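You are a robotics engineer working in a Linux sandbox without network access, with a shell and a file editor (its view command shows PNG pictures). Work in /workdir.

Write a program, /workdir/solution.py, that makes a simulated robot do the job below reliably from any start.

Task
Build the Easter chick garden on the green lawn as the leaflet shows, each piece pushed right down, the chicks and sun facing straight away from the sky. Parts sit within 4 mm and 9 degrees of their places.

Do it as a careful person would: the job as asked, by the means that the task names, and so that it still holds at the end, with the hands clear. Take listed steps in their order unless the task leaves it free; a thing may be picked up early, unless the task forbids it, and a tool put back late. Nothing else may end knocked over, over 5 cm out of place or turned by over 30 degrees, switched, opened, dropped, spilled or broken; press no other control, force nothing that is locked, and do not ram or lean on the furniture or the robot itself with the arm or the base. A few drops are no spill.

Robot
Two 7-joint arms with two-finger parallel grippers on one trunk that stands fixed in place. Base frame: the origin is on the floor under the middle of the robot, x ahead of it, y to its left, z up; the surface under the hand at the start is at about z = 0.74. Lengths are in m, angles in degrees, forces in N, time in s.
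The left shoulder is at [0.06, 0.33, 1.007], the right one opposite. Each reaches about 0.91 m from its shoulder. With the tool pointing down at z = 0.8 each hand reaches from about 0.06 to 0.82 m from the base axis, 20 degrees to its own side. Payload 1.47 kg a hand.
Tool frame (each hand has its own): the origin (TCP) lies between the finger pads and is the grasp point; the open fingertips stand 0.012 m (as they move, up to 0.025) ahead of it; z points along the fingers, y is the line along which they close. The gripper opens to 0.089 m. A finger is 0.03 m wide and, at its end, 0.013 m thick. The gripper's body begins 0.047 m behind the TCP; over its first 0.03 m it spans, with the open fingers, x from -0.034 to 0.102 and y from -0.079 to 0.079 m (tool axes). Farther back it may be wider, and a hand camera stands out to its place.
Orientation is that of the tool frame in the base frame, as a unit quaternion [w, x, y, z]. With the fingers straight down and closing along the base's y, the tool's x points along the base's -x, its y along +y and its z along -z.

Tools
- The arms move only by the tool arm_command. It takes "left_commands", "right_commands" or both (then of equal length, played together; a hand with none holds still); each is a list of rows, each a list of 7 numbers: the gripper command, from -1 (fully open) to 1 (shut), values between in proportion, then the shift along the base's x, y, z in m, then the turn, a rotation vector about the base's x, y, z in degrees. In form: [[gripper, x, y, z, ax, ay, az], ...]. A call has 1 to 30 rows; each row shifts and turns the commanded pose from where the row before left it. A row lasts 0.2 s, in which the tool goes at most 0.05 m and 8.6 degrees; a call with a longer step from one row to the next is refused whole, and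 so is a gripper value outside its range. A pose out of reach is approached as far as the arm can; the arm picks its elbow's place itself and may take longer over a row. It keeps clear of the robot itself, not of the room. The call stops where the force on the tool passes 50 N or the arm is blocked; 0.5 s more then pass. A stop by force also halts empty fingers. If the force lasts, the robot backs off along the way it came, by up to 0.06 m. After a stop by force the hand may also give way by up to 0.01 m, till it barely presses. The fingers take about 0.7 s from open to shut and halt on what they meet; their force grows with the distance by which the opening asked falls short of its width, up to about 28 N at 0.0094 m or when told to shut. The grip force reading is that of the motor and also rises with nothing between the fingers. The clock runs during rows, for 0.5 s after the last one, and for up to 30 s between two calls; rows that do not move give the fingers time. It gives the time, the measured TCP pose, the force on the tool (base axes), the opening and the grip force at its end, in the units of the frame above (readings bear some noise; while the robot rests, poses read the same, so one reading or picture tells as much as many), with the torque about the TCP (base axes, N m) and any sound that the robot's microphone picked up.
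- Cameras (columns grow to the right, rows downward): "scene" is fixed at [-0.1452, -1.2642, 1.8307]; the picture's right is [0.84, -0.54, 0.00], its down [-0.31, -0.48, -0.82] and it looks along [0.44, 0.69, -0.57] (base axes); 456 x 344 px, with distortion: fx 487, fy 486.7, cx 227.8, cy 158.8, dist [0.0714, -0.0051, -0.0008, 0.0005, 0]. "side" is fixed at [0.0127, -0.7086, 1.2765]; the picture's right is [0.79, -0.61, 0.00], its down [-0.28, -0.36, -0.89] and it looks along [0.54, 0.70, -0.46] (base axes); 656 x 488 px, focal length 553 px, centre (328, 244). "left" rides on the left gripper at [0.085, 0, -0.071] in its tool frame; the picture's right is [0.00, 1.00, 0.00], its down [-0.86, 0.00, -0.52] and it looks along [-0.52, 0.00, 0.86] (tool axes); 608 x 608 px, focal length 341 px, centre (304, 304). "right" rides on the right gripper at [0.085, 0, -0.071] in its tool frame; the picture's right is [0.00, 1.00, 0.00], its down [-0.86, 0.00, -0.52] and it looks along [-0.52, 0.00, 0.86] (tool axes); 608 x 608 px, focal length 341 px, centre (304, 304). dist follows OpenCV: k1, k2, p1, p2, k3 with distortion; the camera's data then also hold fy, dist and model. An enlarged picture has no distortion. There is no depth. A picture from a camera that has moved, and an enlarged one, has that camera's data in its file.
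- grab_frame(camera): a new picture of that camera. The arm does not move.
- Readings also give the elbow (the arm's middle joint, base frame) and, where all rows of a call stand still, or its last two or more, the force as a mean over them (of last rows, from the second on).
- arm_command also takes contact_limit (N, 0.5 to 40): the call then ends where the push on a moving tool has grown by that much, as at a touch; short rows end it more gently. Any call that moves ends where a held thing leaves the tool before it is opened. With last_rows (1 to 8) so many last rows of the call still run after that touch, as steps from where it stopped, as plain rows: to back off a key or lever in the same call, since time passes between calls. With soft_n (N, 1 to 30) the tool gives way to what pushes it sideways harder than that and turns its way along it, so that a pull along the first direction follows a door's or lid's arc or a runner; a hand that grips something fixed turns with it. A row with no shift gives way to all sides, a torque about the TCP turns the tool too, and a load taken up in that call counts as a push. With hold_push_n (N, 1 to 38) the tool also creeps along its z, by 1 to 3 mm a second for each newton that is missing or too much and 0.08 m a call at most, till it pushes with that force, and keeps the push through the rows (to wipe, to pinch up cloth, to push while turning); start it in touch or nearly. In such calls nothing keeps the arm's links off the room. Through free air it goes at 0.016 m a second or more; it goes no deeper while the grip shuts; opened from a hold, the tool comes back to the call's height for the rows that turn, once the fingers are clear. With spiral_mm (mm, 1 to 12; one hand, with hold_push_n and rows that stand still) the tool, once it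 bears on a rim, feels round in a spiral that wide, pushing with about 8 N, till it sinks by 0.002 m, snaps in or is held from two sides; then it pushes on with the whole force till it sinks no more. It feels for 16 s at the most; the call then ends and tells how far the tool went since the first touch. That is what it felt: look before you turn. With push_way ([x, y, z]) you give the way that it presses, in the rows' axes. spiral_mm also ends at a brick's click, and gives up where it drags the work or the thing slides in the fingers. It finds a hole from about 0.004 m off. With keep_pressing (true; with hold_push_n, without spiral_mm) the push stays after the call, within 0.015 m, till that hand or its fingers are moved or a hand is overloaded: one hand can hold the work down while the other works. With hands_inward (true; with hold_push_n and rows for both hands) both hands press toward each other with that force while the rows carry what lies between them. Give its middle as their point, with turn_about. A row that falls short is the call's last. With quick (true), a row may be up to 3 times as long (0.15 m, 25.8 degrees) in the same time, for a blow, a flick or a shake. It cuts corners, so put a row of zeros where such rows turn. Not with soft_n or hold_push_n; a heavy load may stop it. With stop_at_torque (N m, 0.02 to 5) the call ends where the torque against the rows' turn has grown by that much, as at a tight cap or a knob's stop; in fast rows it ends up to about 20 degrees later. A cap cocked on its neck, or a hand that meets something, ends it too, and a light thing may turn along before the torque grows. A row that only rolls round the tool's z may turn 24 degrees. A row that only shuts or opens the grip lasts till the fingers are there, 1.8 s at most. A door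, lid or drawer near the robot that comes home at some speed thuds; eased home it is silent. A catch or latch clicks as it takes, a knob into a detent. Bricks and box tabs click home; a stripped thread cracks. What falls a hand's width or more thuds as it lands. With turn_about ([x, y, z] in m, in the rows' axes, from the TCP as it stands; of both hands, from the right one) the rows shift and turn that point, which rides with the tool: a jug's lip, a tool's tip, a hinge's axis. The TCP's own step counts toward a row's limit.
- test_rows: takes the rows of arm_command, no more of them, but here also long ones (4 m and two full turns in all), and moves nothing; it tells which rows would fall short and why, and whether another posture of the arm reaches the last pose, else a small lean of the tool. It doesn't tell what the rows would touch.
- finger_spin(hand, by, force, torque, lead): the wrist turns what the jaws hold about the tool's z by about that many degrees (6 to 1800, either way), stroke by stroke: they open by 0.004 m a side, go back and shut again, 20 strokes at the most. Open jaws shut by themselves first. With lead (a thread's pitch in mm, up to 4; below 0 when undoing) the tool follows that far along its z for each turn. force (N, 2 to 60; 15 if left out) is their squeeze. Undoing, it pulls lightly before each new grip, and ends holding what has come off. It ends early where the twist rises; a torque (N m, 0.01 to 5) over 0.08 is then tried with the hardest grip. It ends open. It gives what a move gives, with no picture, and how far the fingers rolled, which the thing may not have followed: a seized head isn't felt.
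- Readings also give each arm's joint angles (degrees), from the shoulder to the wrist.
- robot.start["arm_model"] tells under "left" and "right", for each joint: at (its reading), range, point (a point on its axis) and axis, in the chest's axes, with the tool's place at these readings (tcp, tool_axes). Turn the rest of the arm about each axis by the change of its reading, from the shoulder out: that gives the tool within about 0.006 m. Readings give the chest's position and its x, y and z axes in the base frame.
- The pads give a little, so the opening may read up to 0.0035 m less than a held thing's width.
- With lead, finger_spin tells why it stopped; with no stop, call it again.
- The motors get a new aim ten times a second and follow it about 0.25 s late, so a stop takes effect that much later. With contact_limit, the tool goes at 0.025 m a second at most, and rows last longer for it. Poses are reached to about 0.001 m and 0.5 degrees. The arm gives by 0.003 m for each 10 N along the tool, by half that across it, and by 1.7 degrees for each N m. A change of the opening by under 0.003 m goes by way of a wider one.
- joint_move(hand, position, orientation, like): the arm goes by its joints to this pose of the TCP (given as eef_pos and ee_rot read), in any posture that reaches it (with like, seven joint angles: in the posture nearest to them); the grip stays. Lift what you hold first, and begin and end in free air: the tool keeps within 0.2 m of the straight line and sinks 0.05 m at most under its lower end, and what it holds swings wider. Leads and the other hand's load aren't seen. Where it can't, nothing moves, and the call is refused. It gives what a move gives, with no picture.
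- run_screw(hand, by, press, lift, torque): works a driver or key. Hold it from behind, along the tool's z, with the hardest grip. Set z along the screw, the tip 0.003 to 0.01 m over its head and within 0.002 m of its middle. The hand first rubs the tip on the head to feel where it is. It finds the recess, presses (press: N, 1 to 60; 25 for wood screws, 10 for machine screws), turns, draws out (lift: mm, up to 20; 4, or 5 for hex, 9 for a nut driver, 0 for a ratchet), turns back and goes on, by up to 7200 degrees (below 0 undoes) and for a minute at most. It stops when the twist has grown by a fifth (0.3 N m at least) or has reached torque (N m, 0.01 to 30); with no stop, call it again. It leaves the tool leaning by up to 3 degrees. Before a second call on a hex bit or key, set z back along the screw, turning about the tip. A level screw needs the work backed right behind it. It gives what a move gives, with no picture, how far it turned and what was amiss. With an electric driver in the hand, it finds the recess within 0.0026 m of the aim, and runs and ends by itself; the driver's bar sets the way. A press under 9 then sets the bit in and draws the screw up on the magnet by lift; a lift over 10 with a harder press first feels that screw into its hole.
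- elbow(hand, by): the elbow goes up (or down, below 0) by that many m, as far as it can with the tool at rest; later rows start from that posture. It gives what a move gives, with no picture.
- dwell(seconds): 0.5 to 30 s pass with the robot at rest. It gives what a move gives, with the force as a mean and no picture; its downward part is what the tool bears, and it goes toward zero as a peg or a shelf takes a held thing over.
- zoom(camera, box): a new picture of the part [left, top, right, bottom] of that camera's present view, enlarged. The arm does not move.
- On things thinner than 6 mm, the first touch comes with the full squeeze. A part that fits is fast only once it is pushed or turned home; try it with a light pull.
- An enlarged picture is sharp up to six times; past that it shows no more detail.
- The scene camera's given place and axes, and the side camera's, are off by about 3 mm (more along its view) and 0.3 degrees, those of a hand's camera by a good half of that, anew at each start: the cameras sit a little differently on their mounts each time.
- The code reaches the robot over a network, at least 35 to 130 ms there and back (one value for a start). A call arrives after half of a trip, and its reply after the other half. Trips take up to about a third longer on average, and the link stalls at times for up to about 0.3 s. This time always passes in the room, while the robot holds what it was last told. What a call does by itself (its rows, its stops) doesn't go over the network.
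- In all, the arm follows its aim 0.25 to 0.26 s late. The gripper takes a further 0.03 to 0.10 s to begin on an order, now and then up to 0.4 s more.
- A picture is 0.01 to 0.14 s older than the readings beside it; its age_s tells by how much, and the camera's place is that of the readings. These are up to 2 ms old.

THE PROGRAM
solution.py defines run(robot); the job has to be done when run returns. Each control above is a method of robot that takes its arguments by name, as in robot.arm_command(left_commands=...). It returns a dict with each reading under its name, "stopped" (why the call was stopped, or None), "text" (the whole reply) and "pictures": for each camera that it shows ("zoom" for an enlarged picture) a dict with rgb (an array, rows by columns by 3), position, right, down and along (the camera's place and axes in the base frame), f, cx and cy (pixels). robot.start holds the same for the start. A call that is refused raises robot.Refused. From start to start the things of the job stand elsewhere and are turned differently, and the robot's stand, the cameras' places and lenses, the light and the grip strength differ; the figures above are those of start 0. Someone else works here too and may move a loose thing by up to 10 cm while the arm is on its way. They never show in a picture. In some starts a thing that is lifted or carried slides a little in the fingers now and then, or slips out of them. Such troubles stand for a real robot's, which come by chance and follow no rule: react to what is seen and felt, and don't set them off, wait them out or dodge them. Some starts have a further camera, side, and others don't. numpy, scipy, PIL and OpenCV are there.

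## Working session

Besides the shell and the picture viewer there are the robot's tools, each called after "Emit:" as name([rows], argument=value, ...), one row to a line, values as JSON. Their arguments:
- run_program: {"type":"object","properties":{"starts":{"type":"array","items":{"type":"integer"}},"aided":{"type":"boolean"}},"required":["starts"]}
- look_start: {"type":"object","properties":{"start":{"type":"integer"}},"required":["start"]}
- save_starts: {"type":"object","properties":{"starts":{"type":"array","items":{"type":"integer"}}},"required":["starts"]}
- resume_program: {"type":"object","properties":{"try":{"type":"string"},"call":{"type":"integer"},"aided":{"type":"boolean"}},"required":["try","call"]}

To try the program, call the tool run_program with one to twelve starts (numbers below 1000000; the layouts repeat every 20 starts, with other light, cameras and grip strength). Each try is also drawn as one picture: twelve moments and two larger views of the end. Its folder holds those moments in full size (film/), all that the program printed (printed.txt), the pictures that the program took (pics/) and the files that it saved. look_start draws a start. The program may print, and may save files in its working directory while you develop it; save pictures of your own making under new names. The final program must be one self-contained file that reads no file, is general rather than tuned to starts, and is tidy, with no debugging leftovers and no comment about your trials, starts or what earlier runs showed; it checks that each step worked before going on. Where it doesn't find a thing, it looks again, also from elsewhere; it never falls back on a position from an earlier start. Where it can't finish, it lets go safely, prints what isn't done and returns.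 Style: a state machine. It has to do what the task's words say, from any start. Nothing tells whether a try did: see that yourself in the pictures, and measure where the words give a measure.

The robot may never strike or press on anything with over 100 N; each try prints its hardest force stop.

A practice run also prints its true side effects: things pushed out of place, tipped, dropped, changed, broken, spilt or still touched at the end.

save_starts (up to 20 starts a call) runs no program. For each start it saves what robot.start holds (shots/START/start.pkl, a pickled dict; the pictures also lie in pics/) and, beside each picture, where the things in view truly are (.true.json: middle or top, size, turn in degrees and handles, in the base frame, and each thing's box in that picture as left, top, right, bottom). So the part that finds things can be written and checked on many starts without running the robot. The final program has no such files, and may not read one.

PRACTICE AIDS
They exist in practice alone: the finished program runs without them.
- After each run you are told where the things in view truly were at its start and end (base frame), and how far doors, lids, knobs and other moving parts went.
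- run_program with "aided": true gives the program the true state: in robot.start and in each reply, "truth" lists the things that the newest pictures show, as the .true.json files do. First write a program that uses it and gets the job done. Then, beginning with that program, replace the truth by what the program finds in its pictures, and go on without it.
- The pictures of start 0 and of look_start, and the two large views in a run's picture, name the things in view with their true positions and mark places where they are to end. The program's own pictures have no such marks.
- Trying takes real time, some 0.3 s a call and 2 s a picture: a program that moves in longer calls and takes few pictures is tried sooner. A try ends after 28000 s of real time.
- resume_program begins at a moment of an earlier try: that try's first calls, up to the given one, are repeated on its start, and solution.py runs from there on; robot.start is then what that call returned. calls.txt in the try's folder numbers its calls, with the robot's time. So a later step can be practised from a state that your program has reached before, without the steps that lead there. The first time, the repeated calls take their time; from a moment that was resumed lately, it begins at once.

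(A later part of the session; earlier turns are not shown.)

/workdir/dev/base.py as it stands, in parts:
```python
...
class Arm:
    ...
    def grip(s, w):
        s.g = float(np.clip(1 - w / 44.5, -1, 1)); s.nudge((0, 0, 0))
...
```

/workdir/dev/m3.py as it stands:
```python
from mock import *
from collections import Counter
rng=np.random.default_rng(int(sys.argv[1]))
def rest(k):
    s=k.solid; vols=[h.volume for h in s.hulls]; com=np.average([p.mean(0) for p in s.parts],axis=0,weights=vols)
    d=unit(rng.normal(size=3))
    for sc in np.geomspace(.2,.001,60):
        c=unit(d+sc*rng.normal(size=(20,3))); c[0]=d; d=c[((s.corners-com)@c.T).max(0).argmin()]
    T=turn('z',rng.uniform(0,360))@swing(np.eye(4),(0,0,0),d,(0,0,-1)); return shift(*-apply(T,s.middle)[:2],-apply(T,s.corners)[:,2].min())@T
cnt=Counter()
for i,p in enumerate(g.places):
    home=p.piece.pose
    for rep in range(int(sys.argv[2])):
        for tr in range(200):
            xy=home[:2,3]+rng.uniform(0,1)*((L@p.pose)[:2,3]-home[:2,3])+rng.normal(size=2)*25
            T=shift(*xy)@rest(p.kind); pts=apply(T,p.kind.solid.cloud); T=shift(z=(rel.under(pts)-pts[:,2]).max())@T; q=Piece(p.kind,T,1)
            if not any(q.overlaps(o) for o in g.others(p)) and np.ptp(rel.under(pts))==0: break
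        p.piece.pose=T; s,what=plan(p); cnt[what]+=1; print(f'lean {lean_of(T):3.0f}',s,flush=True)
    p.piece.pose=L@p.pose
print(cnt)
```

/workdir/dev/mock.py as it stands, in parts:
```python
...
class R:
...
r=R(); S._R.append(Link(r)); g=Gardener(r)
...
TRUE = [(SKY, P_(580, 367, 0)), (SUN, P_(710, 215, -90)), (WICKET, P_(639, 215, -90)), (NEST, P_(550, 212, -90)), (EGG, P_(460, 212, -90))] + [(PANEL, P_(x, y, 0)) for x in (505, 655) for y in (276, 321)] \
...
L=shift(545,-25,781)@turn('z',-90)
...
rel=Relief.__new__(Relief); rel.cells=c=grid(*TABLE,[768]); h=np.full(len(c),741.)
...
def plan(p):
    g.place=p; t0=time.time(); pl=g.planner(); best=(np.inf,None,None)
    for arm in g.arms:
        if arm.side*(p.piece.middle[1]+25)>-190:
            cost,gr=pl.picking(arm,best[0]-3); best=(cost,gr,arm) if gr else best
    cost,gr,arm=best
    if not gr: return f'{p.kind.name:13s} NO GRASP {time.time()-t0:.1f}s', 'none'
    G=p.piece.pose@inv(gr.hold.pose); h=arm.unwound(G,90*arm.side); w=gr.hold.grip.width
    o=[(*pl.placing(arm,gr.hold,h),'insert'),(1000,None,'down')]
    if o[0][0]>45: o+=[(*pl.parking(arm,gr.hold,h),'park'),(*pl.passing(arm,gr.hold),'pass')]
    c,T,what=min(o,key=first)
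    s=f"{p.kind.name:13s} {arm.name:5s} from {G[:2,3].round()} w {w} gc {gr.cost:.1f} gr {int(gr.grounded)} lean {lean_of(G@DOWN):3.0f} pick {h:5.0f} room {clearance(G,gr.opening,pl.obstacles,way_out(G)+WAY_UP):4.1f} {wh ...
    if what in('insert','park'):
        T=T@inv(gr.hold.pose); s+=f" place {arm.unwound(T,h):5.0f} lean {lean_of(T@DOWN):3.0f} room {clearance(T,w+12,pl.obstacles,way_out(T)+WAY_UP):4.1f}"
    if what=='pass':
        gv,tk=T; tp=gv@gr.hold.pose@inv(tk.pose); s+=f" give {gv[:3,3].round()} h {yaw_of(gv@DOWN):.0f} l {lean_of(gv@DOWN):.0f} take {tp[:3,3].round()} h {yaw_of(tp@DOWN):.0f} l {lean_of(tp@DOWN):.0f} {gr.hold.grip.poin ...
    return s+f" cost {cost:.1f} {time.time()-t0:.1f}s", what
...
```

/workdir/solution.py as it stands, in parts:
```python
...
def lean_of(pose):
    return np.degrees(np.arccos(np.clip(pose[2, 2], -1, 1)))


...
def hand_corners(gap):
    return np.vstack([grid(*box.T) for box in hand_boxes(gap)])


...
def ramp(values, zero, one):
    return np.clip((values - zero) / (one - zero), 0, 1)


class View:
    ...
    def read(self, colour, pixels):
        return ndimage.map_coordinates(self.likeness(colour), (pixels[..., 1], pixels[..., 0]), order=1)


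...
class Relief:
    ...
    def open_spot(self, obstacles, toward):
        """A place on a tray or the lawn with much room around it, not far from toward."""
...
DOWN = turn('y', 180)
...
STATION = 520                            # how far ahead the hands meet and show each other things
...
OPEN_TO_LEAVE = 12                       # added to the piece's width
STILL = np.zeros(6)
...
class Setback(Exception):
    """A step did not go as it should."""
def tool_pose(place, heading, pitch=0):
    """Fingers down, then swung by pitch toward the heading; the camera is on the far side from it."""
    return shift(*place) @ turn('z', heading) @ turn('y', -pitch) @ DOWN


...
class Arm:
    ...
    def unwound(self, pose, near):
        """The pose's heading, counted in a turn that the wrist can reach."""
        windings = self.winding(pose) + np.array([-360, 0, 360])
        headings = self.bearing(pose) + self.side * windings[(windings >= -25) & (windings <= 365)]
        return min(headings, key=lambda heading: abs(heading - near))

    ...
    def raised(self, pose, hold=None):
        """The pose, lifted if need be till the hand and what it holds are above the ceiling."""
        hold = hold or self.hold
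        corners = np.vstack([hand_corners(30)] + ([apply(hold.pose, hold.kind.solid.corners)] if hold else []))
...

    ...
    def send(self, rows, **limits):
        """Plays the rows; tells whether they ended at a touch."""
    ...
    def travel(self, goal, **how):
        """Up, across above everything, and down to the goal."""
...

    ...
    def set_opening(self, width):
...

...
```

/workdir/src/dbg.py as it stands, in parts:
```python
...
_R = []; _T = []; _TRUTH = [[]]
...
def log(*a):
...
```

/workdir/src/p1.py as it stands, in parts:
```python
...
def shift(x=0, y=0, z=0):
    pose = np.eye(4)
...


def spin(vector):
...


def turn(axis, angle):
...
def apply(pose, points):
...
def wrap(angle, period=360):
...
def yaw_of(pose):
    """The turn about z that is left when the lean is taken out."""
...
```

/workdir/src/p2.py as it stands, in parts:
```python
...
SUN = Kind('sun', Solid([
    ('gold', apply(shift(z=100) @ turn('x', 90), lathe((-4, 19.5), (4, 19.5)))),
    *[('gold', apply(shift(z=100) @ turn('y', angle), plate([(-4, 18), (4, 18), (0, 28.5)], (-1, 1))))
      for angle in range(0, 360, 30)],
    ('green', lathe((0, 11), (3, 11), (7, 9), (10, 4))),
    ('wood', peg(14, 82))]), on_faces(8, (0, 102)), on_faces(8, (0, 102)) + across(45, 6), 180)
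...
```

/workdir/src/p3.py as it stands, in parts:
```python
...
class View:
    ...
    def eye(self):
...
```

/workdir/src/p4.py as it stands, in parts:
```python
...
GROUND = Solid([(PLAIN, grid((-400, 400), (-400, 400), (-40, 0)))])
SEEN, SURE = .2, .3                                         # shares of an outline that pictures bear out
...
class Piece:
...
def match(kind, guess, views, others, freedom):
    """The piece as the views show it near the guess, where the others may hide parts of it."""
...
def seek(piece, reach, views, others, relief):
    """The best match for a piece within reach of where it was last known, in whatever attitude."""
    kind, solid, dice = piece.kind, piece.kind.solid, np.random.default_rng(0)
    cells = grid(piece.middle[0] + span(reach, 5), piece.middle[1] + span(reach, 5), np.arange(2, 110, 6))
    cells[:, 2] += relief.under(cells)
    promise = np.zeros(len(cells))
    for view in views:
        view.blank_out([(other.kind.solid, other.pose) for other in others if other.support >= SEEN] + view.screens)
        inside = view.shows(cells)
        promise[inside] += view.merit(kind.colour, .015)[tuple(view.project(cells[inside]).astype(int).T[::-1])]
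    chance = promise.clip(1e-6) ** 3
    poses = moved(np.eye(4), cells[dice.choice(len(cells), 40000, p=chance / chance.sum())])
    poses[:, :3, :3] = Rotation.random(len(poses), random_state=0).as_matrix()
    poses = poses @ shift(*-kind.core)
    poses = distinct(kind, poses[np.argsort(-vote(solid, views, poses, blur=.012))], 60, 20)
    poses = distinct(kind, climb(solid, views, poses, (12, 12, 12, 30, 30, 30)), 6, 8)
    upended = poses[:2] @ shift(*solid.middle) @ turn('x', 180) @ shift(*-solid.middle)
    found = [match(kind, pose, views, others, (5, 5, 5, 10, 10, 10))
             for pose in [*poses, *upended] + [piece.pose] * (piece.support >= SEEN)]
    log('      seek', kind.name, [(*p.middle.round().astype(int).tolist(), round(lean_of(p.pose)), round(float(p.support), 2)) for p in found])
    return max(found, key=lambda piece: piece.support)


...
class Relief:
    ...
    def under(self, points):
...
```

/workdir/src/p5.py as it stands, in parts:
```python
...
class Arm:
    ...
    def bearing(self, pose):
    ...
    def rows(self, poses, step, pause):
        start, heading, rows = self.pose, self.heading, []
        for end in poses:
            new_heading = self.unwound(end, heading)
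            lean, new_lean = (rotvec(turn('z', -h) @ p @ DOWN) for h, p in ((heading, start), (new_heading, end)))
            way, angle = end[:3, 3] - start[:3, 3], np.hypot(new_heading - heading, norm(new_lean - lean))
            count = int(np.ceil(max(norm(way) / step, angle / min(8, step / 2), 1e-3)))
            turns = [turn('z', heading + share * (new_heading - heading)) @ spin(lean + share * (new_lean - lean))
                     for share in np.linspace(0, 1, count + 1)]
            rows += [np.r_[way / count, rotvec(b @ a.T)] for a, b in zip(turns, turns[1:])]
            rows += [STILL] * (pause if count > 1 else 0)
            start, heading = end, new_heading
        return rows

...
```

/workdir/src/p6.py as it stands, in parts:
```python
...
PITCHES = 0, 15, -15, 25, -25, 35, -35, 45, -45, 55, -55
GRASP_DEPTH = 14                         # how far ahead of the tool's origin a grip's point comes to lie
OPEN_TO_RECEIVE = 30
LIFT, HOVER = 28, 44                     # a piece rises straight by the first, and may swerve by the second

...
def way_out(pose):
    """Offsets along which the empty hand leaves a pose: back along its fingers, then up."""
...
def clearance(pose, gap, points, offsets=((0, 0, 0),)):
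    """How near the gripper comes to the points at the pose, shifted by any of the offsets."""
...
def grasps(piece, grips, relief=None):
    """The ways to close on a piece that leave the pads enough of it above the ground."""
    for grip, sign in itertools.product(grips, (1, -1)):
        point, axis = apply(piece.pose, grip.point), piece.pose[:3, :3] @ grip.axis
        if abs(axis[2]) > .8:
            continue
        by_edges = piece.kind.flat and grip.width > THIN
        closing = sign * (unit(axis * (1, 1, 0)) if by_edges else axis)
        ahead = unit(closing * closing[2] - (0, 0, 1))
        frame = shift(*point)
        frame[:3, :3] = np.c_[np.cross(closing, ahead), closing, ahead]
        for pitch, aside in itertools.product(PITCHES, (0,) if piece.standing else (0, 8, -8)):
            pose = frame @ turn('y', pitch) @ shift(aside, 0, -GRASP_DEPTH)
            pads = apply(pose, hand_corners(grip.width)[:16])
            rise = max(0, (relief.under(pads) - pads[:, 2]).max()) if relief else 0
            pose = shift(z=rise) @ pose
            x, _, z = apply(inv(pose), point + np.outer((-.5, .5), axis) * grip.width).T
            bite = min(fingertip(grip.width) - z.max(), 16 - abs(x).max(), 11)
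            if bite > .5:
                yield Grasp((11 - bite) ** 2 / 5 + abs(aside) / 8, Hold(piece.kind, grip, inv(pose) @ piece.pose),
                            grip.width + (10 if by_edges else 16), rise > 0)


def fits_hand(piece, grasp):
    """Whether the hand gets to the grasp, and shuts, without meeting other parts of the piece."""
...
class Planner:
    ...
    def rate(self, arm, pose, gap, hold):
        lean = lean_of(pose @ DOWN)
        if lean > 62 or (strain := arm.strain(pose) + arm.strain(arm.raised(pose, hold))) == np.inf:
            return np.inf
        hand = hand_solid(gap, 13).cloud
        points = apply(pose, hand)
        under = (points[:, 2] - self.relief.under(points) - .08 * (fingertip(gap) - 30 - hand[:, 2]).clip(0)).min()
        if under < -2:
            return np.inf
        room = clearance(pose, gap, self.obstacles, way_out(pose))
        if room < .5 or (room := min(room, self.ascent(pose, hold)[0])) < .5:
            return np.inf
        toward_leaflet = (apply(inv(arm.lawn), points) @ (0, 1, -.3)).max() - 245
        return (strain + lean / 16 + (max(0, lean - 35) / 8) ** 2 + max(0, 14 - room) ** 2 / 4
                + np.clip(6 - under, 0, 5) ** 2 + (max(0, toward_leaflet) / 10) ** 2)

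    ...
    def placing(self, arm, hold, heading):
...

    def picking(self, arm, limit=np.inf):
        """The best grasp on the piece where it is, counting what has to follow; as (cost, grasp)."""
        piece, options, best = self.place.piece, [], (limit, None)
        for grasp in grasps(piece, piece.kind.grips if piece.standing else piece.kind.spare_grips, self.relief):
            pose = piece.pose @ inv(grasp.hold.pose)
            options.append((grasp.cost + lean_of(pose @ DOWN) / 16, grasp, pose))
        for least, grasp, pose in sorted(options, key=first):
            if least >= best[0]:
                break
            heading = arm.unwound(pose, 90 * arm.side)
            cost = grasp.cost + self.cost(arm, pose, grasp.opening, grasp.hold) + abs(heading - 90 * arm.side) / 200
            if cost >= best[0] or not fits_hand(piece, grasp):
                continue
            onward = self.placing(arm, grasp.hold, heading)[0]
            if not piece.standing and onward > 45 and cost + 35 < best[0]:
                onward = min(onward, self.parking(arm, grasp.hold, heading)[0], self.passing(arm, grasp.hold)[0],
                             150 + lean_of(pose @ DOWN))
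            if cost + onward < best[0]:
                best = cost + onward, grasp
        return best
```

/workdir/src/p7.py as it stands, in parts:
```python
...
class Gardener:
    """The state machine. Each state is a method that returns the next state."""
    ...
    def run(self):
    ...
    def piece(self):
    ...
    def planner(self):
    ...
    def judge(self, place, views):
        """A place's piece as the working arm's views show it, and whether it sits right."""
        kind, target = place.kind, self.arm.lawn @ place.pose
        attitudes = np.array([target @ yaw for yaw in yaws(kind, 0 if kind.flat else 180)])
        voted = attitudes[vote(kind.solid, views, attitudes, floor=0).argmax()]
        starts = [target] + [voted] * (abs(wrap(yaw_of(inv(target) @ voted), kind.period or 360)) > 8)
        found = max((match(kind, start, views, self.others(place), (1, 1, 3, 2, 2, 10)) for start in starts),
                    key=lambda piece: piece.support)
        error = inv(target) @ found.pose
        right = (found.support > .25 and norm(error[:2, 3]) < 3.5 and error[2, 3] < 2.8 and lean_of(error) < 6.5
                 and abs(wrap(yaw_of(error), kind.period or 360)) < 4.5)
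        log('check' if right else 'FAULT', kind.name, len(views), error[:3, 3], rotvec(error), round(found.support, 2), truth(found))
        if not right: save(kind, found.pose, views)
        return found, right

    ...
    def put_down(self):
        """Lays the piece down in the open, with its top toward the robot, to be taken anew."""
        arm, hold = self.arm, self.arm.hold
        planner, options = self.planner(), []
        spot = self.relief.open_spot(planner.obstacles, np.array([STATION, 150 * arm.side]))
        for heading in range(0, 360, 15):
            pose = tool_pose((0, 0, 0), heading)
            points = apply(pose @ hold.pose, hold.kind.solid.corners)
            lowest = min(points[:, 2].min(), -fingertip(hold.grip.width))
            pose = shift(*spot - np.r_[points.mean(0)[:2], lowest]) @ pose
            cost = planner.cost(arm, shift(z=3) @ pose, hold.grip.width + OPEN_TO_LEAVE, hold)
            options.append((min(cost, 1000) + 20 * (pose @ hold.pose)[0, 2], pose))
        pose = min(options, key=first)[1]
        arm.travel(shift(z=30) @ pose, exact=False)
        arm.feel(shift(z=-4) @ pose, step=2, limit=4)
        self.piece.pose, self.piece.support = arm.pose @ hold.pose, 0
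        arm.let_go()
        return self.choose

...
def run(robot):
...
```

```bash
cd /workdir/dev; sed -i 's/way_out(G)+WAY_UP/way_out(G)/; s/way_out(T)+WAY_UP):4.1f}/way_out(T)):4.1f} {pl.ascent(T,gr.hold)[0]:.1f} {np.array(pl.ascent(T,gr.hold)[1][:2]).round()}/' mock.py; export OMP_NUM_THREADS=1 OPENBLAS_NUM_THREADS=1; python mock.py | sed -n 5,8p; (timeout 520 python m3.py 0 1 > /tmp/o0 &  timeout 520 python m3.py 1 1 > /tmp/o1; wait); cat /tmp/o0 /tmp/o1
```

```text
red tulip     right from [ 636. -405.] w 22 gc 0.0 gr 0 lean  25 pick  -180 room 31.8 insert 1.6 place  -180 lean  25 room 16.7 16.4 [0 0] cost 3.6 3.3s
purple tulip  right from [ 576. -405.] w 22 gc 0.0 gr 0 lean  15 pick  -180 room 25.2 insert 7.7 place  -180 lean  15 room  8.8 15.2 [0 0] cost 9.1 6.3s
pink tulip    right from [ 699. -402.] w 22 gc 0.0 gr 0 lean  25 pick  -210 room 39.0 insert 12.2 place  -210 lean  25 room  7.7 8.1 [ 0. 12.] cost 14.4 6.5s
purple tulip  right from [ 518. -405.] w 22 gc 0.0 gr 0 lean   0 pick   -90 room 18.2 insert 0.0 place   -90 lean   0 room 51.4 64.1 [0 0] cost 0.0 0.6s
lean 180 nest          left  from [575.  80.] w 50 gc 1.8 gr 1 lean   0 pick    95 room 94.9 down 1000.0 cost 159.7 13.8s
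lean 105 egg           NO GRASP 0.2s
lean  93 sun           left  from [728. 161.] w 6 gc 3.9 gr 1 lean  14 pick    45 room 13.3 pass 36.7 give [521.  22. 994.] h 90 l 45 take [ 520.  -44. 1028.] h 165 l 49 (0, 0, 45) (0, 0, 102) cost 66.9 6.5s
lean  90 sky           NO GRASP 0.0s
lean 180 red tulip     right from [ 614. -237.] w 22 gc 2.8 gr 0 lean   0 pick  -154 room  6.4 down 1000.0 cost 189.8 11.8s
lean  81 purple tulip  right from [ 629. -357.] w 22 gc 3.7 gr 1 lean  25 pick  -132 room 10.5 insert 19.0 place  -180 lean  56 room  7.6 14.8 [0 0] cost 54.7 3.1s
lean  81 pink tulip    NO GRASP 0.9s
lean  81 purple tulip  left  from [494.  74.] w 22 gc 6.9 gr 1 lean  45 pick    90 room 13.6 insert 2.3 place    90 lean  36 room 31.3 43.2 [0 0] cost 38.7 9.4s
lean  81 red tulip     right from [ 441. -419.] w 22 gc 6.1 gr 1 lean  35 pick  -180 room 32.9 insert 6.0 place  -255 lean  46 room 16.2 21.0 [0 0] cost 39.8 5.1s
lean 111 chick body    left  from [ 561. -143.] w 43 gc 2.8 gr 0 lean  16 pick    -3 room 17.4 down 1000.0 cost 175.9 48.9s
lean 111 chick body    left  from [ 521. -118.] w 43 gc 0.2 gr 0 lean   7 pick    27 room 25.9 down 1000.0 cost 157.4 70.6s
lean  64 chick body    left  from [532. -27.] w 43 gc 0.2 gr 0 lean  17 pick    31 room  6.6 insert 24.5 place     0 lean  49 room 18.4 26.7 [0 0] cost 45.3 42.1s
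lean 134 chick head    left  from [487.  34.] w 31 gc 2.8 gr 0 lean   5 pick    59 room  3.3 down 1000.0 cost 195.2 55.0s
lean  97 chick head    right from [ 529. -176.] w 31 gc 10.4 gr 1 lean  45 pick  -113 room 10.5 park 79.5 place   -70 lean  53 room 23.3 31.1 [0 0] cost 122.4 36.4s
lean 171 chick head    right from [ 672. -340.] w 31 gc 0.0 gr 0 lean   1 pick  -190 room 100.0 down 1000.0 cost 152.2 10.1s
lean  90 wicket        NO GRASP 0.1s
lean  90 fence panel   left  from [503. 248.] w 71 gc 19.0 gr 1 lean   0 pick   178 room  1.1 pass 39.2 give [512.  12. 979.] h -180 l 45 take [559. -27. 994.] h 180 l 45 (0, 0, 19.5) (-39, 0, 43.5) cost 104.7 3.3s
lean  90 fence panel   left  from [527. 284.] w 71 gc 18.0 gr 1 lean   0 pick   174 room 31.4 pass 39.3 give [520.  12. 995.] h 30 l 45 take [ 483.  -28. 1011.] h 178 l 45 (0, 0, 19.5) (-44, 0, 24) cost 62.0 5.0s
lean  90 fence panel   left  from [575. 246.] w 71 gc 19.0 gr 1 lean   0 pick   181 room 16.2 pass 37.8 give [561.  29. 978.] h 30 l 45 take [ 533.  -25. 1007.] h -178 l 45 (39.2, 0, 19.5) (0, 0, 43.5) cost 61.5 2.6s
lean  90 fence panel   left  from [621. 306.] w 71 gc 18.0 gr 1 lean   0 pick   163 room 98.3 pass 35.9 give [482.   5. 995.] h -165 l 45 take [564. -19. 995.] h -180 l 45 (39.2, 0, 19.5) (-39, 0, 43.5) cost 58.6 2.8s
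Counter({'down': 6, 'pass': 5, 'none': 4, 'insert': 4, 'park': 1})
lean 180 nest          left  from [594. 101.] w 50 gc 1.8 gr 1 lean   0 pick    84 room 79.6 down 1000.0 cost 159.7 11.5s
lean 105 egg           NO GRASP 0.3s
lean  93 sun           left  from [697. 143.] w 6 gc 4.4 gr 1 lean  15 pick   135 room 16.4 pass 37.4 give [520.  19. 995.] h 90 l 55 take [ 520.  -47. 1019.] h -180 l 53 (0, 0, 45) (0, 0, 102) cost 68.0 5.6s
lean  90 sky           NO GRASP 0.0s
lean  81 red tulip     left  from [532.  93.] w 22 gc 5.7 gr 1 lean  45 pick   182 room 68.9 insert 5.0 place    30 lean  36 room 15.4 17.7 [0 0] cost 40.5 9.0s
lean  81 purple tulip  NO GRASP 1.1s
lean  81 pink tulip    NO GRASP 1.9s
lean  81 purple tulip  right from [ 520. -249.] w 22 gc 2.8 gr 1 lean   6 pick  -138 room  0.8 down 1000.0 cost 227.9 2.1s
lean  81 red tulip     left  from [ 480. -108.] w 22 gc 6.1 gr 1 lean  35 pick    88 room 36.5 insert 5.7 place    30 lean  46 room 43.4 56.4 [0 0] cost 39.0 8.3s
lean  57 chick body    right from [ 539. -121.] w 43 gc 2.8 gr 0 lean  16 pick  -124 room 11.6 down 1000.0 cost 171.8 52.4s
lean  57 chick body    left  from [ 520. -107.] w 43 gc 0.2 gr 0 lean   3 pick    13 room 15.3 down 1000.0 cost 157.5 62.8s
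lean 180 chick body    left  from [477. -11.] w 43 gc 0.2 gr 0 lean   0 pick    86 room 26.8 down 1000.0 cost 150.2 50.6s
lean 115 chick head    right from [ 592. -286.] w 31 gc 2.8 gr 0 lean   0 pick  -177 room 43.7 down 1000.0 cost 153.9 12.3s
lean 152 chick head    right from [ 511. -257.] w 31 gc 0.0 gr 0 lean   0 pick   -32 room 57.3 down 1000.0 cost 150.4 20.4s
lean 152 chick head    right from [ 620. -238.] w 31 gc 0.0 gr 0 lean   0 pick   -42 room 21.7 down 1000.0 cost 150.3 19.9s
lean  90 wicket        NO GRASP 0.1s
lean  90 fence panel   left  from [466. 239.] w 71 gc 18.0 gr 1 lean   0 pick    13 room  8.8 pass 38.8 give [559.  12. 979.] h -180 l 45 take [481. -27. 994.] h -180 l 45 (-39.2, 0, 19.5) (39, 0, 43.5) cost 68.3 3.2s
lean  90 fence panel   left  from [497. 214.] w 71 gc 19.0 gr 1 lean   0 pick   259 room 64.8 pass 37.2 give [473.  12. 979.] h -180 l 45 take [520. -27. 994.] h -180 l 45 (39.2, 0, 19.5) (0, 0, 43.5) cost 61.3 8.9s
lean  90 fence panel   left  from [698. 241.] w 71 gc 19.0 gr 1 lean   0 pick   158 room  7.3 pass 36.0 give [566.  21. 980.] h -165 l 45 take [ 526.  -26. 1002.] h 180 l 45 (39.2, 0, 19.5) (0, 0, 43.5) cost 72.9 2.2s
lean  90 fence panel   left  from [635. 320.] w 71 gc 18.0 gr 1 lean   0 pick    65 room 93.5 pass 35.9 give [482.   5. 995.] h -165 l 45 take [564. -19. 995.] h -180 l 45 (39.2, 0, 19.5) (-39, 0, 43.5) cost 58.3 3.7s
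Counter({'down': 8, 'none': 5, 'pass': 5, 'insert': 2})
```

```bash
cd /workdir/dev; cat > m2.py <<'EOF'
from mock import *
for i,p in enumerate(g.places):
    if i in (1,15):
        g.place=p; pl=g.planner(); arm=g.arms[0]; k=p.kind
        T=shift(520,60 if i==1 else 300,0)@turn('z',30)@turn('x',90); pts=apply(T,k.solid.cloud); T=shift(z=(rel.under(pts)-pts[:,2]).max())@T; p.piece.pose=T
        if i==15: p.piece.pose=shift(0,-80,0)@T
        G=list(grasps(p.piece,k.spare_grips,rel)); print(k.name,len(G))
        for gr in G[:8]:
            pose=p.piece.pose@inv(gr.hold.pose); print(gr.cost,fits_hand(p.piece,gr),pl.rate(arm,pose,gr.opening,gr.hold),clearance(pose, gr.hold.grip.width + 4, p.piece.points),clearance(pose, gr.opening, p.piece.points,way_out(pose)))
        print(plan(p))
    p.piece.pose=L@p.pose
EOF
python m2.py
```

```text
egg 446
6.3695888343116795 False inf 0.0 2.541277
7.3695888343116795 False inf 0.0 2.541277
7.3695888343116795 False inf 0.0 2.541277
10.57081835449159 False inf 0.0 0.65813255
8.862785568638767 False inf 0.0 1.693409
14.678851140344127 False inf 0.0 0.0
10.57081835449159 False inf 0.0 0.65813255
14.678851140344506 False inf 0.0 0.0
('egg           right from [537.  31.] w 30 gc 10.5 gr 1 lean  45 pick   -60 room 22.8 insert 48.3 place   -45 lean  45 room  0.1 11.2 [0 0] cost 88.3 5.3s', 'insert')
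wicket 10
18.049999999999823 True 20.25 2.0 5.0
19.049999999999823 True 20.25 2.0 5.0
19.049999999999823 True 30.999783515930176 2.0 5.0
22.242484469682985 True inf 2.0 5.094397
22.242484469683454 True inf 2.0 5.0021772
18.049999999999823 True 20.25 2.0 5.0
19.049999999999823 True 30.999783515930176 2.0 5.0
19.049999999999823 True 20.25 2.0 5.0
('wicket        left  from [521. 218.] w 46 gc 18.0 gr 1 lean   0 pick   120 room 15.3 pass 44.2 give [511.  26. 976.] h 120 l 45 take [532. -25. 997.] h 178 l 45 (0, 0, 2) (0, 0, 45) cost 82.7 1.9s', 'pass')
```

```bash
cd /workdir; python - <<'EOF'
p=open('src/p6.py').read()
p=p.replace('''        for pitch, aside in itertools.product(PITCHES, (0,) if piece.standing else (0, 8, -8)):
            pose = frame @ turn('y', pitch) @ shift(aside, 0, -GRASP_DEPTH)
''','''        for pitch, (aside, short) in itertools.product(PITCHES, OFF_CENTRE[:1 if piece.standing else None]):
            pose = frame @ turn('y', pitch) @ shift(aside, 0, -GRASP_DEPTH - short)
''')
p=p.replace('''OPEN_TO_RECEIVE = 30
''','''OFF_CENTRE = (0, 0), (8, 0), (-8, 0), (0, 5)   # how far to the side and short of that it may lie
OPEN_TO_RECEIVE = 30
''')
p=p.replace('''(max(0, lean - 35) / 8) ** 2 + max(0, 14 - room) ** 2 / 4
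                + np.clip''','''(max(0, lean - 35) / 8) ** 2 + max(0, 14 - room) ** 2 / 4
                + 30 * ramp(room, 4, 0) + np.clip''')
p=p.replace('''                             150 + lean_of(pose @ DOWN))''','''                             150 + max(45, lean_of(DOWN @ grasp.hold.pose)) / 2)''')
p=p.replace('''    def picking(self''','''    def laying(self, arm, hold):
        """The tool's pose that sets a held piece down in the open, well upright, its top toward the robot."""
        spot, options = self.relief.open_spot(self.obstacles, np.array([STATION, 150 * arm.side])), []
        for heading, pitch in itertools.product(range(0, 360, 30), PITCHES):
            pose = tool_pose((0, 0, 0), heading, pitch)
            points, up = apply(pose @ hold.pose, hold.kind.solid.corners), (pose @ hold.pose)[:3, 2]
            lowest = min(points[:, 2].min(), apply(pose, hand_corners(hold.grip.width)[:16])[:, 2].min())
            pose = shift(*spot - np.r_[points.mean(0)[:2], lowest]) @ pose
            cost = self.cost(arm, shift(z=3) @ pose, hold.grip.width + OPEN_TO_LEAVE, hold)
            tilt = 0 if hold.kind.flat else max(50, lean_of(pose @ hold.pose))
            options.append((min(cost, 1000 + abs(pitch)) + 20 * up[0] + tilt, pose))
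        return min(options, key=first)[1]

    def picking(self''')
open('src/p6.py','w').write(p)
p=open('src/p7.py').read()
a=p.index("        planner, options = self.planner(), []\n        spot =")
b=p.index("        arm.travel(shift(z=30) @ pose, exact=False)")
p=p[:a]+"        pose = self.planner().laying(arm, hold)\n"+p[b:]
p=p.replace('"""Lays the piece down in the open, with its top toward the robot, to be taken anew."""','"""Lays the piece down in the open, to be taken anew."""')
open('src/p7.py','w').write(p)
EOF
cat > src/force.py <<'EOF'

_carry = Gardener.carry; _rng = []; _dropped = set()
def carry(self):
    if not _rng: _rng.append(np.random.default_rng(int(self.robot.start['pictures']['left']['rgb'].astype(np.int64).sum())))
    rng = _rng[0]; i = self.places.index(self.place)
    if i not in _dropped:
        _dropped.add(i)
        if rng.random() < DROP.get(self.place.kind.name.split()[-1], 0):
            arm = self.arm; f = rng.uniform(-.3, 1)
            if f > 0:
                end = self.planner().placing(arm, arm.hold, arm.heading)[1] @ inv(arm.hold.pose); P = arm.pose
                h = arm.heading; arm.travel(arm.raised(shift(*(P[:3, 3] + f * (end - P)[:3, 3])) @ turn('z', f * (arm.unwound(end, h) - h)) @ shift(*-P[:3, 3]) @ P))
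            log('FORCED DROP', self.place.kind.name, f, arm.pose[:3, 3])
            hold, arm.hold = arm.hold, None
            arm.set_opening(hold.grip.width + 8); arm.send([STILL] * 3); arm.set_opening(0); arm.send([STILL]); arm.hold = hold
            raise Setback('forced')
    return _carry(self)
Gardener.carry = carry
EOF
cat > build.sh <<'EOF'
cd /workdir && cat src/p[1-9].py src/dbg.py > solution.py
if [ -n "$1" ]; then echo "DROP = dict($1)" >> solution.py; cat src/force.py >> solution.py; fi
python -m py_compile solution.py && wc -l solution.py
EOF
cat > /tmp/names.py <<'EOF'
import ast,sys,builtins
src=open('/workdir/solution.py').read(); tree=ast.parse(src)
defined=set(dir(builtins))
for n in ast.walk(tree):
    if isinstance(n,(ast.FunctionDef,ast.ClassDef)): defined.add(n.name)
    elif isinstance(n,ast.Name) and isinstance(n.ctx,ast.Store): defined.add(n.id)
    elif isinstance(n,ast.arg): defined.add(n.arg)
    elif isinstance(n,ast.alias): defined.add((n.asname or n.name).split('.')[0])
    elif isinstance(n,ast.ExceptHandler) and n.name: defined.add(n.name)
used={n.id for n in ast.walk(tree) if isinstance(n,ast.Name) and isinstance(n.ctx,ast.Load)}
attrs={n.attr for n in ast.walk(tree) if isinstance(n,ast.Attribute)}
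print('undefined',used-defined)
print('unused',[n.name for n in ast.walk(tree) if isinstance(n,(ast.FunctionDef,ast.ClassDef)) and n.name not in used|attrs and not n.name.startswith('__')])
print('unused names',{n.id for n in ast.walk(tree) if isinstance(n,ast.Name) and isinstance(n.ctx,ast.Store)}-used)
EOF
cp /tmp/names.py dev/names.py
sh build.sh "nest=.5,egg=.5,sun=.5,tulip=.25,body=.35,head=.35,wicket=.6,panel=.35"; python dev/names.py
```

```text
1679 solution.py
undefined set()
unused []
unused names {'spare_grips', 'flat', '_', 'DEBUG'}
```

Emit:
run_program(starts=[40,41], aided=true)

```text
start 40: the program crashed; ended at 73 s after 32 calls; force stops 0; side effects: none; picture: runs/014_start40/film.png
truly, at the start (base frame, m): sky backdrop middle [0.58, 0.367, 0.822], turned 0.0 degrees; foam sun middle [0.71, 0.215, 0.825], turned -90.0 degrees; picket panel middle [0.655, 0.321, 0.787], turned 0.0 degrees; picket panel middle [0.505, 0.321, 0.787], turned 0.0 degrees; picket panel middle [0.655, 0.276, 0.787], turned 0.0 degrees; picket panel middle [0.505, 0.276, 0.787], turned 0.0 degrees; card wicket middle [0.639, 0.215, 0.787], turned -90.0 degrees; raffia nest middle [0.55, 0.212, 0.772], turned -90.0 degrees; striped egg middle [0.46, 0.212, 0.783], turned -90.0 degrees; foam tulip middle [0.456, -0.405, 0.787], turned -90.0 degrees; foam tulip middle [0.58, -0.405, 0.787], turned -90.0 degrees; foam tulip middle [0.704, -0.405, 0.787], turned -90.0 degrees; foam tulip middle [0.518, -0.405, 0.787], turned -90.0 degrees; foam tulip middle [0.642, -0.405, 0.787], turned -90.0 degrees; chick body middle [0.471, -0.262, 0.783], turned -70.0 degrees; chick head middle [0.466, -0.338, 0.776], turned -120.0 degrees
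truly, at the end (base frame, m): sky backdrop middle [0.58, 0.367, 0.822], turned 0.0 degrees; foam sun middle [0.71, 0.215, 0.825], turned -90.0 degrees; picket panel middle [0.655, 0.321, 0.787], turned 0.0 degrees; picket panel middle [0.505, 0.321, 0.787], turned 0.0 degrees; picket panel middle [0.655, 0.276, 0.787], turned 0.0 degrees; picket panel middle [0.505, 0.276, 0.787], turned 0.0 degrees; card wicket middle [0.639, 0.215, 0.787], turned -90.0 degrees; raffia nest middle [0.55, 0.212, 0.772], turned -90.0 degrees; striped egg middle [0.46, 0.212, 0.783], turned -90.0 degrees; foam tulip middle [0.456, -0.405, 0.787], turned -90.0 degrees; foam tulip middle [0.58, -0.405, 0.787], turned -90.0 degrees; foam tulip middle [0.704, -0.405, 0.787], turned -90.0 degrees; foam tulip middle [0.518, -0.405, 0.787], turned -90.0 degrees; foam tulip middle [0.642, -0.405, 0.787], turned -90.0 degrees; chick body middle [0.471, -0.262, 0.783], turned -70.0 degrees; chick head middle [0.466, -0.338, 0.776], turned -120.0 degrees
end 72.5 setbacks []
Traceback (most recent call last):
  File "solution.py", line 1633, in run
    try: _run(_Proxy(robot))
         ~~~~^^^^^^^^^^^^^^^
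  File "solution.py", line 1611, in run
    Gardener(robot).run()
    ~~~~~~~~~~~~~~~~~~~^^
  File "solution.py", line 1275, in run
    state = state()
  File "solution.py", line 1362, in survey
    pieces += search(kind, views, level, pieces, sum(place.kind is kind for place in self.places))
              ~~~~~~^^^^^^^^^^^^^^^^^^^^^^^^^^^^^^^^^^^^^^^^^^^^^^^^^^^^^^^^^^^^^^^^^^^^^^^^^^^^^^
  File "solution.py", line 679, in search
    candidates.append(locate(kind, shift(*cells[best]) @ attitudes[which[best]], views, others + found))
                      ~~~~~~^^^^^^^^^^^^^^^^^^^^^^^^^^^^^^^^^^^^^^^^^^^^^^^^^^^^^^^^^^^^^^^^^^^^^^^^^^^
  File "solution.py", line 648, in locate
    return match(kind, guess, views, others, (5, 5, 2, 1, 1, 10))
  File "solution.py", line 628, in match
    screens += [(GROUND, guess)] * (lean_of(guess) < 15)
               ~~~~~~~~~~~~~~~~~~^~~~~~~~~~~~~~~~~~~~~~~
TypeError: can't multiply sequence by non-int of type 'numpy.bool'

start 41: the program crashed; ended at 72 s after 32 calls; force stops 0; side effects: none; picture: runs/014_start41/film.png
truly, at the start (base frame, m): sky backdrop middle [0.58, 0.367, 0.822], turned 0.0 degrees; foam sun middle [0.71, 0.215, 0.825], turned -90.0 degrees; picket panel middle [0.655, 0.321, 0.787], turned 0.0 degrees; picket panel middle [0.505, 0.321, 0.787], turned 0.0 degrees; picket panel middle [0.655, 0.276, 0.787], turned 0.0 degrees; picket panel middle [0.505, 0.276, 0.787], turned 0.0 degrees; card wicket middle [0.639, 0.215, 0.787], turned -90.0 degrees; raffia nest middle [0.55, 0.212, 0.772], turned -90.0 degrees; striped egg middle [0.46, 0.212, 0.783], turned -90.0 degrees; foam tulip middle [0.456, -0.405, 0.787], turned -90.0 degrees; foam tulip middle [0.58, -0.405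, 0.787], turned -90.0 degrees; foam tulip middle [0.704, -0.405, 0.787], turned -90.0 degrees; foam tulip middle [0.518, -0.405, 0.787], turned -90.0 degrees; foam tulip middle [0.642, -0.405, 0.787], turned -90.0 degrees; chick body middle [0.471, -0.261, 0.783], turned -70.0 degrees; chick head middle [0.466, -0.337, 0.776], turned -120.0 degrees
truly, at the end (base frame, m): sky backdrop middle [0.58, 0.367, 0.822], turned 0.0 degrees; foam sun middle [0.71, 0.215, 0.825], turned -90.0 degrees; picket panel middle [0.655, 0.321, 0.787], turned 0.0 degrees; picket panel middle [0.505, 0.321, 0.787], turned 0.0 degrees; picket panel middle [0.655, 0.276, 0.787], turned 0.0 degrees; picket panel middle [0.505, 0.276, 0.787], turned 0.0 degrees; card wicket middle [0.639, 0.215, 0.787], turned -90.0 degrees; raffia nest middle [0.55, 0.212, 0.772], turned -90.0 degrees; striped egg middle [0.46, 0.212, 0.783], turned -90.0 degrees; foam tulip middle [0.456, -0.405, 0.787], turned -90.0 degrees; foam tulip middle [0.58, -0.405, 0.787], turned -90.0 degrees; foam tulip middle [0.704, -0.405, 0.787], turned -90.0 degrees; foam tulip middle [0.518, -0.405, 0.787], turned -90.0 degrees; foam tulip middle [0.642, -0.405, 0.787], turned -90.0 degrees; chick body middle [0.471, -0.261, 0.783], turned -70.0 degrees; chick head middle [0.466, -0.337, 0.776], turned -120.0 degrees
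end 72.1 setbacks []
Traceback (most recent call last):
  File "solution.py", line 1633, in run
    try: _run(_Proxy(robot))
         ~~~~^^^^^^^^^^^^^^^
  File "solution.py", line 1611, in run
    Gardener(robot).run()
    ~~~~~~~~~~~~~~~~~~~^^
  File "solution.py", line 1275, in run
    state = state()
  File "solution.py", line 1362, in survey
    pieces += search(kind, views, level, pieces, sum(place.kind is kind for place in self.places))
              ~~~~~~^^^^^^^^^^^^^^^^^^^^^^^^^^^^^^^^^^^^^^^^^^^^^^^^^^^^^^^^^^^^^^^^^^^^^^^^^^^^^^
  File "solution.py", line 679, in search
    candidates.append(locate(kind, shift(*cells[best]) @ attitudes[which[best]], views, others + found))
                      ~~~~~~^^^^^^^^^^^^^^^^^^^^^^^^^^^^^^^^^^^^^^^^^^^^^^^^^^^^^^^^^^^^^^^^^^^^^^^^^^^
  File "solution.py", line 648, in locate
    return match(kind, guess, views, others, (5, 5, 2, 1, 1, 10))
  File "solution.py", line 628, in match
    screens += [(GROUND, guess)] * (lean_of(guess) < 15)
               ~~~~~~~~~~~~~~~~~~^~~~~~~~~~~~~~~~~~~~~~~
TypeError: can't multiply sequence by non-int of type 'numpy.bool'
```

```bash
cd /workdir; python - <<'EOF'
p=open('src/p4.py').read()
p=p.replace('''    screens += [(GROUND, guess)] * (lean_of(guess) < 15)
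''','''    if lean_of(guess) < 15:
        screens.append((GROUND, guess))
''')
p=p.replace('''    found = [match(kind, pose, views, others, (5, 5, 5, 10, 10, 10))
             for pose in [*poses, *upended] + [piece.pose] * (piece.support >= SEEN)]''','''    found = [match(kind, pose, views, others, (5, 5, 5, 10, 10, 10)) for pose in (*poses, *upended, piece.pose)]''')
open('src/p4.py','w').write(p)
p=open('src/p7.py').read()
p=p.replace('''        starts = [target] + [voted] * (abs(wrap(yaw_of(inv(target) @ voted), kind.period or 360)) > 8)
''','''        starts = [target, voted] if abs(wrap(yaw_of(inv(target) @ voted), kind.period or 360)) > 8 else [target]
''')
open('src/p7.py','w').write(p)
EOF
cat > dev/fake.py <<'EOF'
from mock import *
import mock, traceback
pics=r.start['pictures']
class Fake:
    class Refused(Exception): pass
    def __init__(s):
        s.start=r.start; s.R={k:v for k,v in r.start.items() if k!='pictures'}; s.R['stopped']=None; s.h={'left':0.,'right':0.}; s.n=0
    def arm_command(s,left_commands=None,right_commands=None,**kw):
        s.R=dict(s.R); s.R['stopped']=None
        n,rows=('left',left_commands) if left_commands else ('right',right_commands); arm=G.arms[n=='right']; T=arm.pose
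        assert 0<len(rows)<=30
        for row in rows:
            assert norm(row[1:4])<=.05 and norm(row[4:])<=8.6,row
            y0=yaw_of(T@DOWN); T[:3,:3]=spin(row[4:])[:3,:3]@T[:3,:3]; T[:3,3]+=np.array(row[1:4])*1000; s.h[n]+=wrap(yaw_of(T@DOWN)-y0); s.R['clock']+=.2
            if kw and arm.hold and (T@arm.hold.pose)[2,3]<(L@G.place.pose)[2,3] and sys._getframe(3).f_code.co_name=='push': s.R['stopped']='changed'; break
        q=Rotation.from_matrix(T[:3,:3]).as_quat(); s.R[n+'_eef_pos']=T[:3,3]/1000; s.R[n+'_ee_rot']=[q[3],*q[:3]]
        s.R[n+'_joint angles']=[0]*6+[arm.side*(s.h[n]-arm.bearing(T))-185]
        f=sys._getframe(2); w=f.f_locals['hold'].grip.width if f.f_code.co_name=='take' else arm.hold.grip.width if arm.hold else 0
        s.R[n+'_finger_gap']=max(w,(1-rows[-1][0])*44.5)/1000; s.R['clock']+=.7
        return s.R
    def grab_frame(s,camera,box=None):
        arm=G.arms[camera=='right']; C=arm.pose@arm.lens; p=dict(pics[camera],position=C[:3,3]/1000,right=C[:3,0],down=C[:3,1],along=C[:3,2])
        return dict(pictures={camera:p,'zoom':p})
    zoom=grab_frame
F=Fake(); G=Gardener(F); S._R[0]=G.arms[0].link
S.match_lawn=lambda v:L; S.calibrate=lambda v,l:(L,np.eye(4),0.)
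S.search=lambda k,v,l,o,c:[Piece(k,T,1,T) for k2,T in TRUE if k2 is k]
S.Relief=lambda *a:rel; _fit=S.fit
def fit_(solid,guess,*a): _fit(solid,guess,*a); return guess,.8
S.fit=fit_; _seek=S.seek; S.dump=lambda *a:0
def seek_(piece,reach,views,others,relief):
    if not F.n: _seek(piece,reach,views,others,relief); F.n=1
    T=shift(500,0 if not piece.kind.flat else 230,0)@turn('z',-90)@turn('x',90 if piece.kind.flat or piece.kind is SUN else 60); pts=apply(T,piece.kind.solid.cloud)
    return Piece(piece.kind,shift(z=(rel.under(pts)-pts[:,2]).max())@T,.8)
S.seek=seek_
G.run(); print([p.done for p in G.places],F.R['clock'])
EOF
sh build.sh "sun=1,tulip=.25,egg=1,panel=.5"; cd dev; export OMP_NUM_THREADS=1; time python fake.py; grep -E "carry|SETB|FAULT" /tmp/log.txt | cut -c1-150 | tail -40
```

```text
1679 solution.py
Setback in carry: forced
Setback in carry: forced
Setback in carry: forced
Setback in carry: forced
Setback in carry: forced
    90 #0 carry insert [1000.0, 2.5] False
   124 #0 SETBACK carry forced
   198 #0 carry restore [1000.0, inf, 47.6, inf] True
   207 #0 carry restore [1000.0, inf, 48.3, inf] False
   236 #0 carry insert [1000.0, 10.8] False
   272 #0 SETBACK carry forced
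   348 #0 carry hand_over [1000.0, inf, inf, 37.4] True
   378 #0 carry insert [1000.0, 2.4] True
   385 #0 carry insert [1000.0, 3.2] False
   446 #0 carry insert [1000.0, 4.6] False
   492 #0 carry insert [1000.0, 1.6] False
   525 #0 carry insert [1000.0, 7.7] False
   560 #0 SETBACK carry forced
   645 #0 carry insert [1000.0, 6.6] True
   653 #0 carry insert [1000.0, 4.7] False
   695 #0 SETBACK carry forced
   771 #0 carry insert [1000.0, 1.8] True
   779 #0 carry insert [1000.0, 1.6] False
   841 #0 carry insert [1000.0, 0.0] False
   910 #0 carry insert [1000.0, 0.6] False
   944 #0 carry insert [1000.0, 2.0] False
  1011 #0 carry insert [1000.0, 0.2] False
  1079 #0 carry insert [1000.0, 0.3] False
  1112 #0 carry insert [1000.0, 0.5] False
  1178 #0 carry insert [1000.0, 0.8] False
  1239 #0 carry insert [1000.0, 6.0] False
  1283 #0 SETBACK carry forced
  1352 #0 carry hand_over [1000.0, inf, inf, 42.8] TrueTraceback (most recent call last):
  File "/workdir/dev/fake.py", line 36, in <module>
    G.run(); print([p.done for p in G.places],F.R['clock'])
    ~~~~~^^
  File "/workdir/solution.py", line 1275, in run
    state = state()
  File "/workdir/solution.py", line 1544, in hand_over
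    giver.take_post()
    ~~~~~~~~~~~~~~~^^
  File "/workdir/solution.py", line 926, in take_post
    self.travel(pose)
    ~~~~~~~~~~~^^^^^^
  File "/workdir/solution.py", line 897, in travel
    self.move(self.raised(self.pose), self.raised(goal), goal, **how)
    ~~~~~~~~~^^^^^^^^^^^^^^^^^^^^^^^^^^^^^^^^^^^^^^^^^^^^^^^^^^^^^^^^
  File "/workdir/solution.py", line 888, in move
    self.send(self.rows(way, step, 1) + [STILL] * still)
    ~~~~~~~~~^^^^^^^^^^^^^^^^^^^^^^^^^^^^^^^^^^^^^^^^^^^
  File "/workdir/solution.py", line 856, in send
    self.link.readings = self.link.robot.arm_command(
                         ~~~~~~~~~~~~~~~~~~~~~~~~~~~^
        **{self.name + '_commands': rows[start:start + 30]}, **limits)
        ^^^^^^^^^^^^^^^^^^^^^^^^^^^^^^^^^^^^^^^^^^^^^^^^^^^^^^^^^^^^^^
  File "/workdir/dev/fake.py", line 13, in arm_command
    assert norm(row[1:4])<=.05 and norm(row[4:])<=8.6,row
           ^^^^^^^^^^^^^^^^^^^^^^^^^^^^^^^^^^^^^^^^^^
AssertionError: [-1.0, -0.0008454909207018438, 0.006305686149834466, -0.0017237448576304828, 1.967071620580383, -1.670725632459694, 8.24194217193631]

real	3m22.520s
user	3m22.017s
sys	0m0.596s
```

```bash
cd /workdir; sed -i 's/np.hypot(new_heading - heading, norm(new_lean - lean))/abs(new_heading - heading) + norm(new_lean - lean)/' src/p5.py; sh build.sh "nest=.5,egg=.5,sun=.5,tulip=.25,body=.35,head=.35,wicket=.6,panel=.35"
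```

```text
1679 solution.py
```

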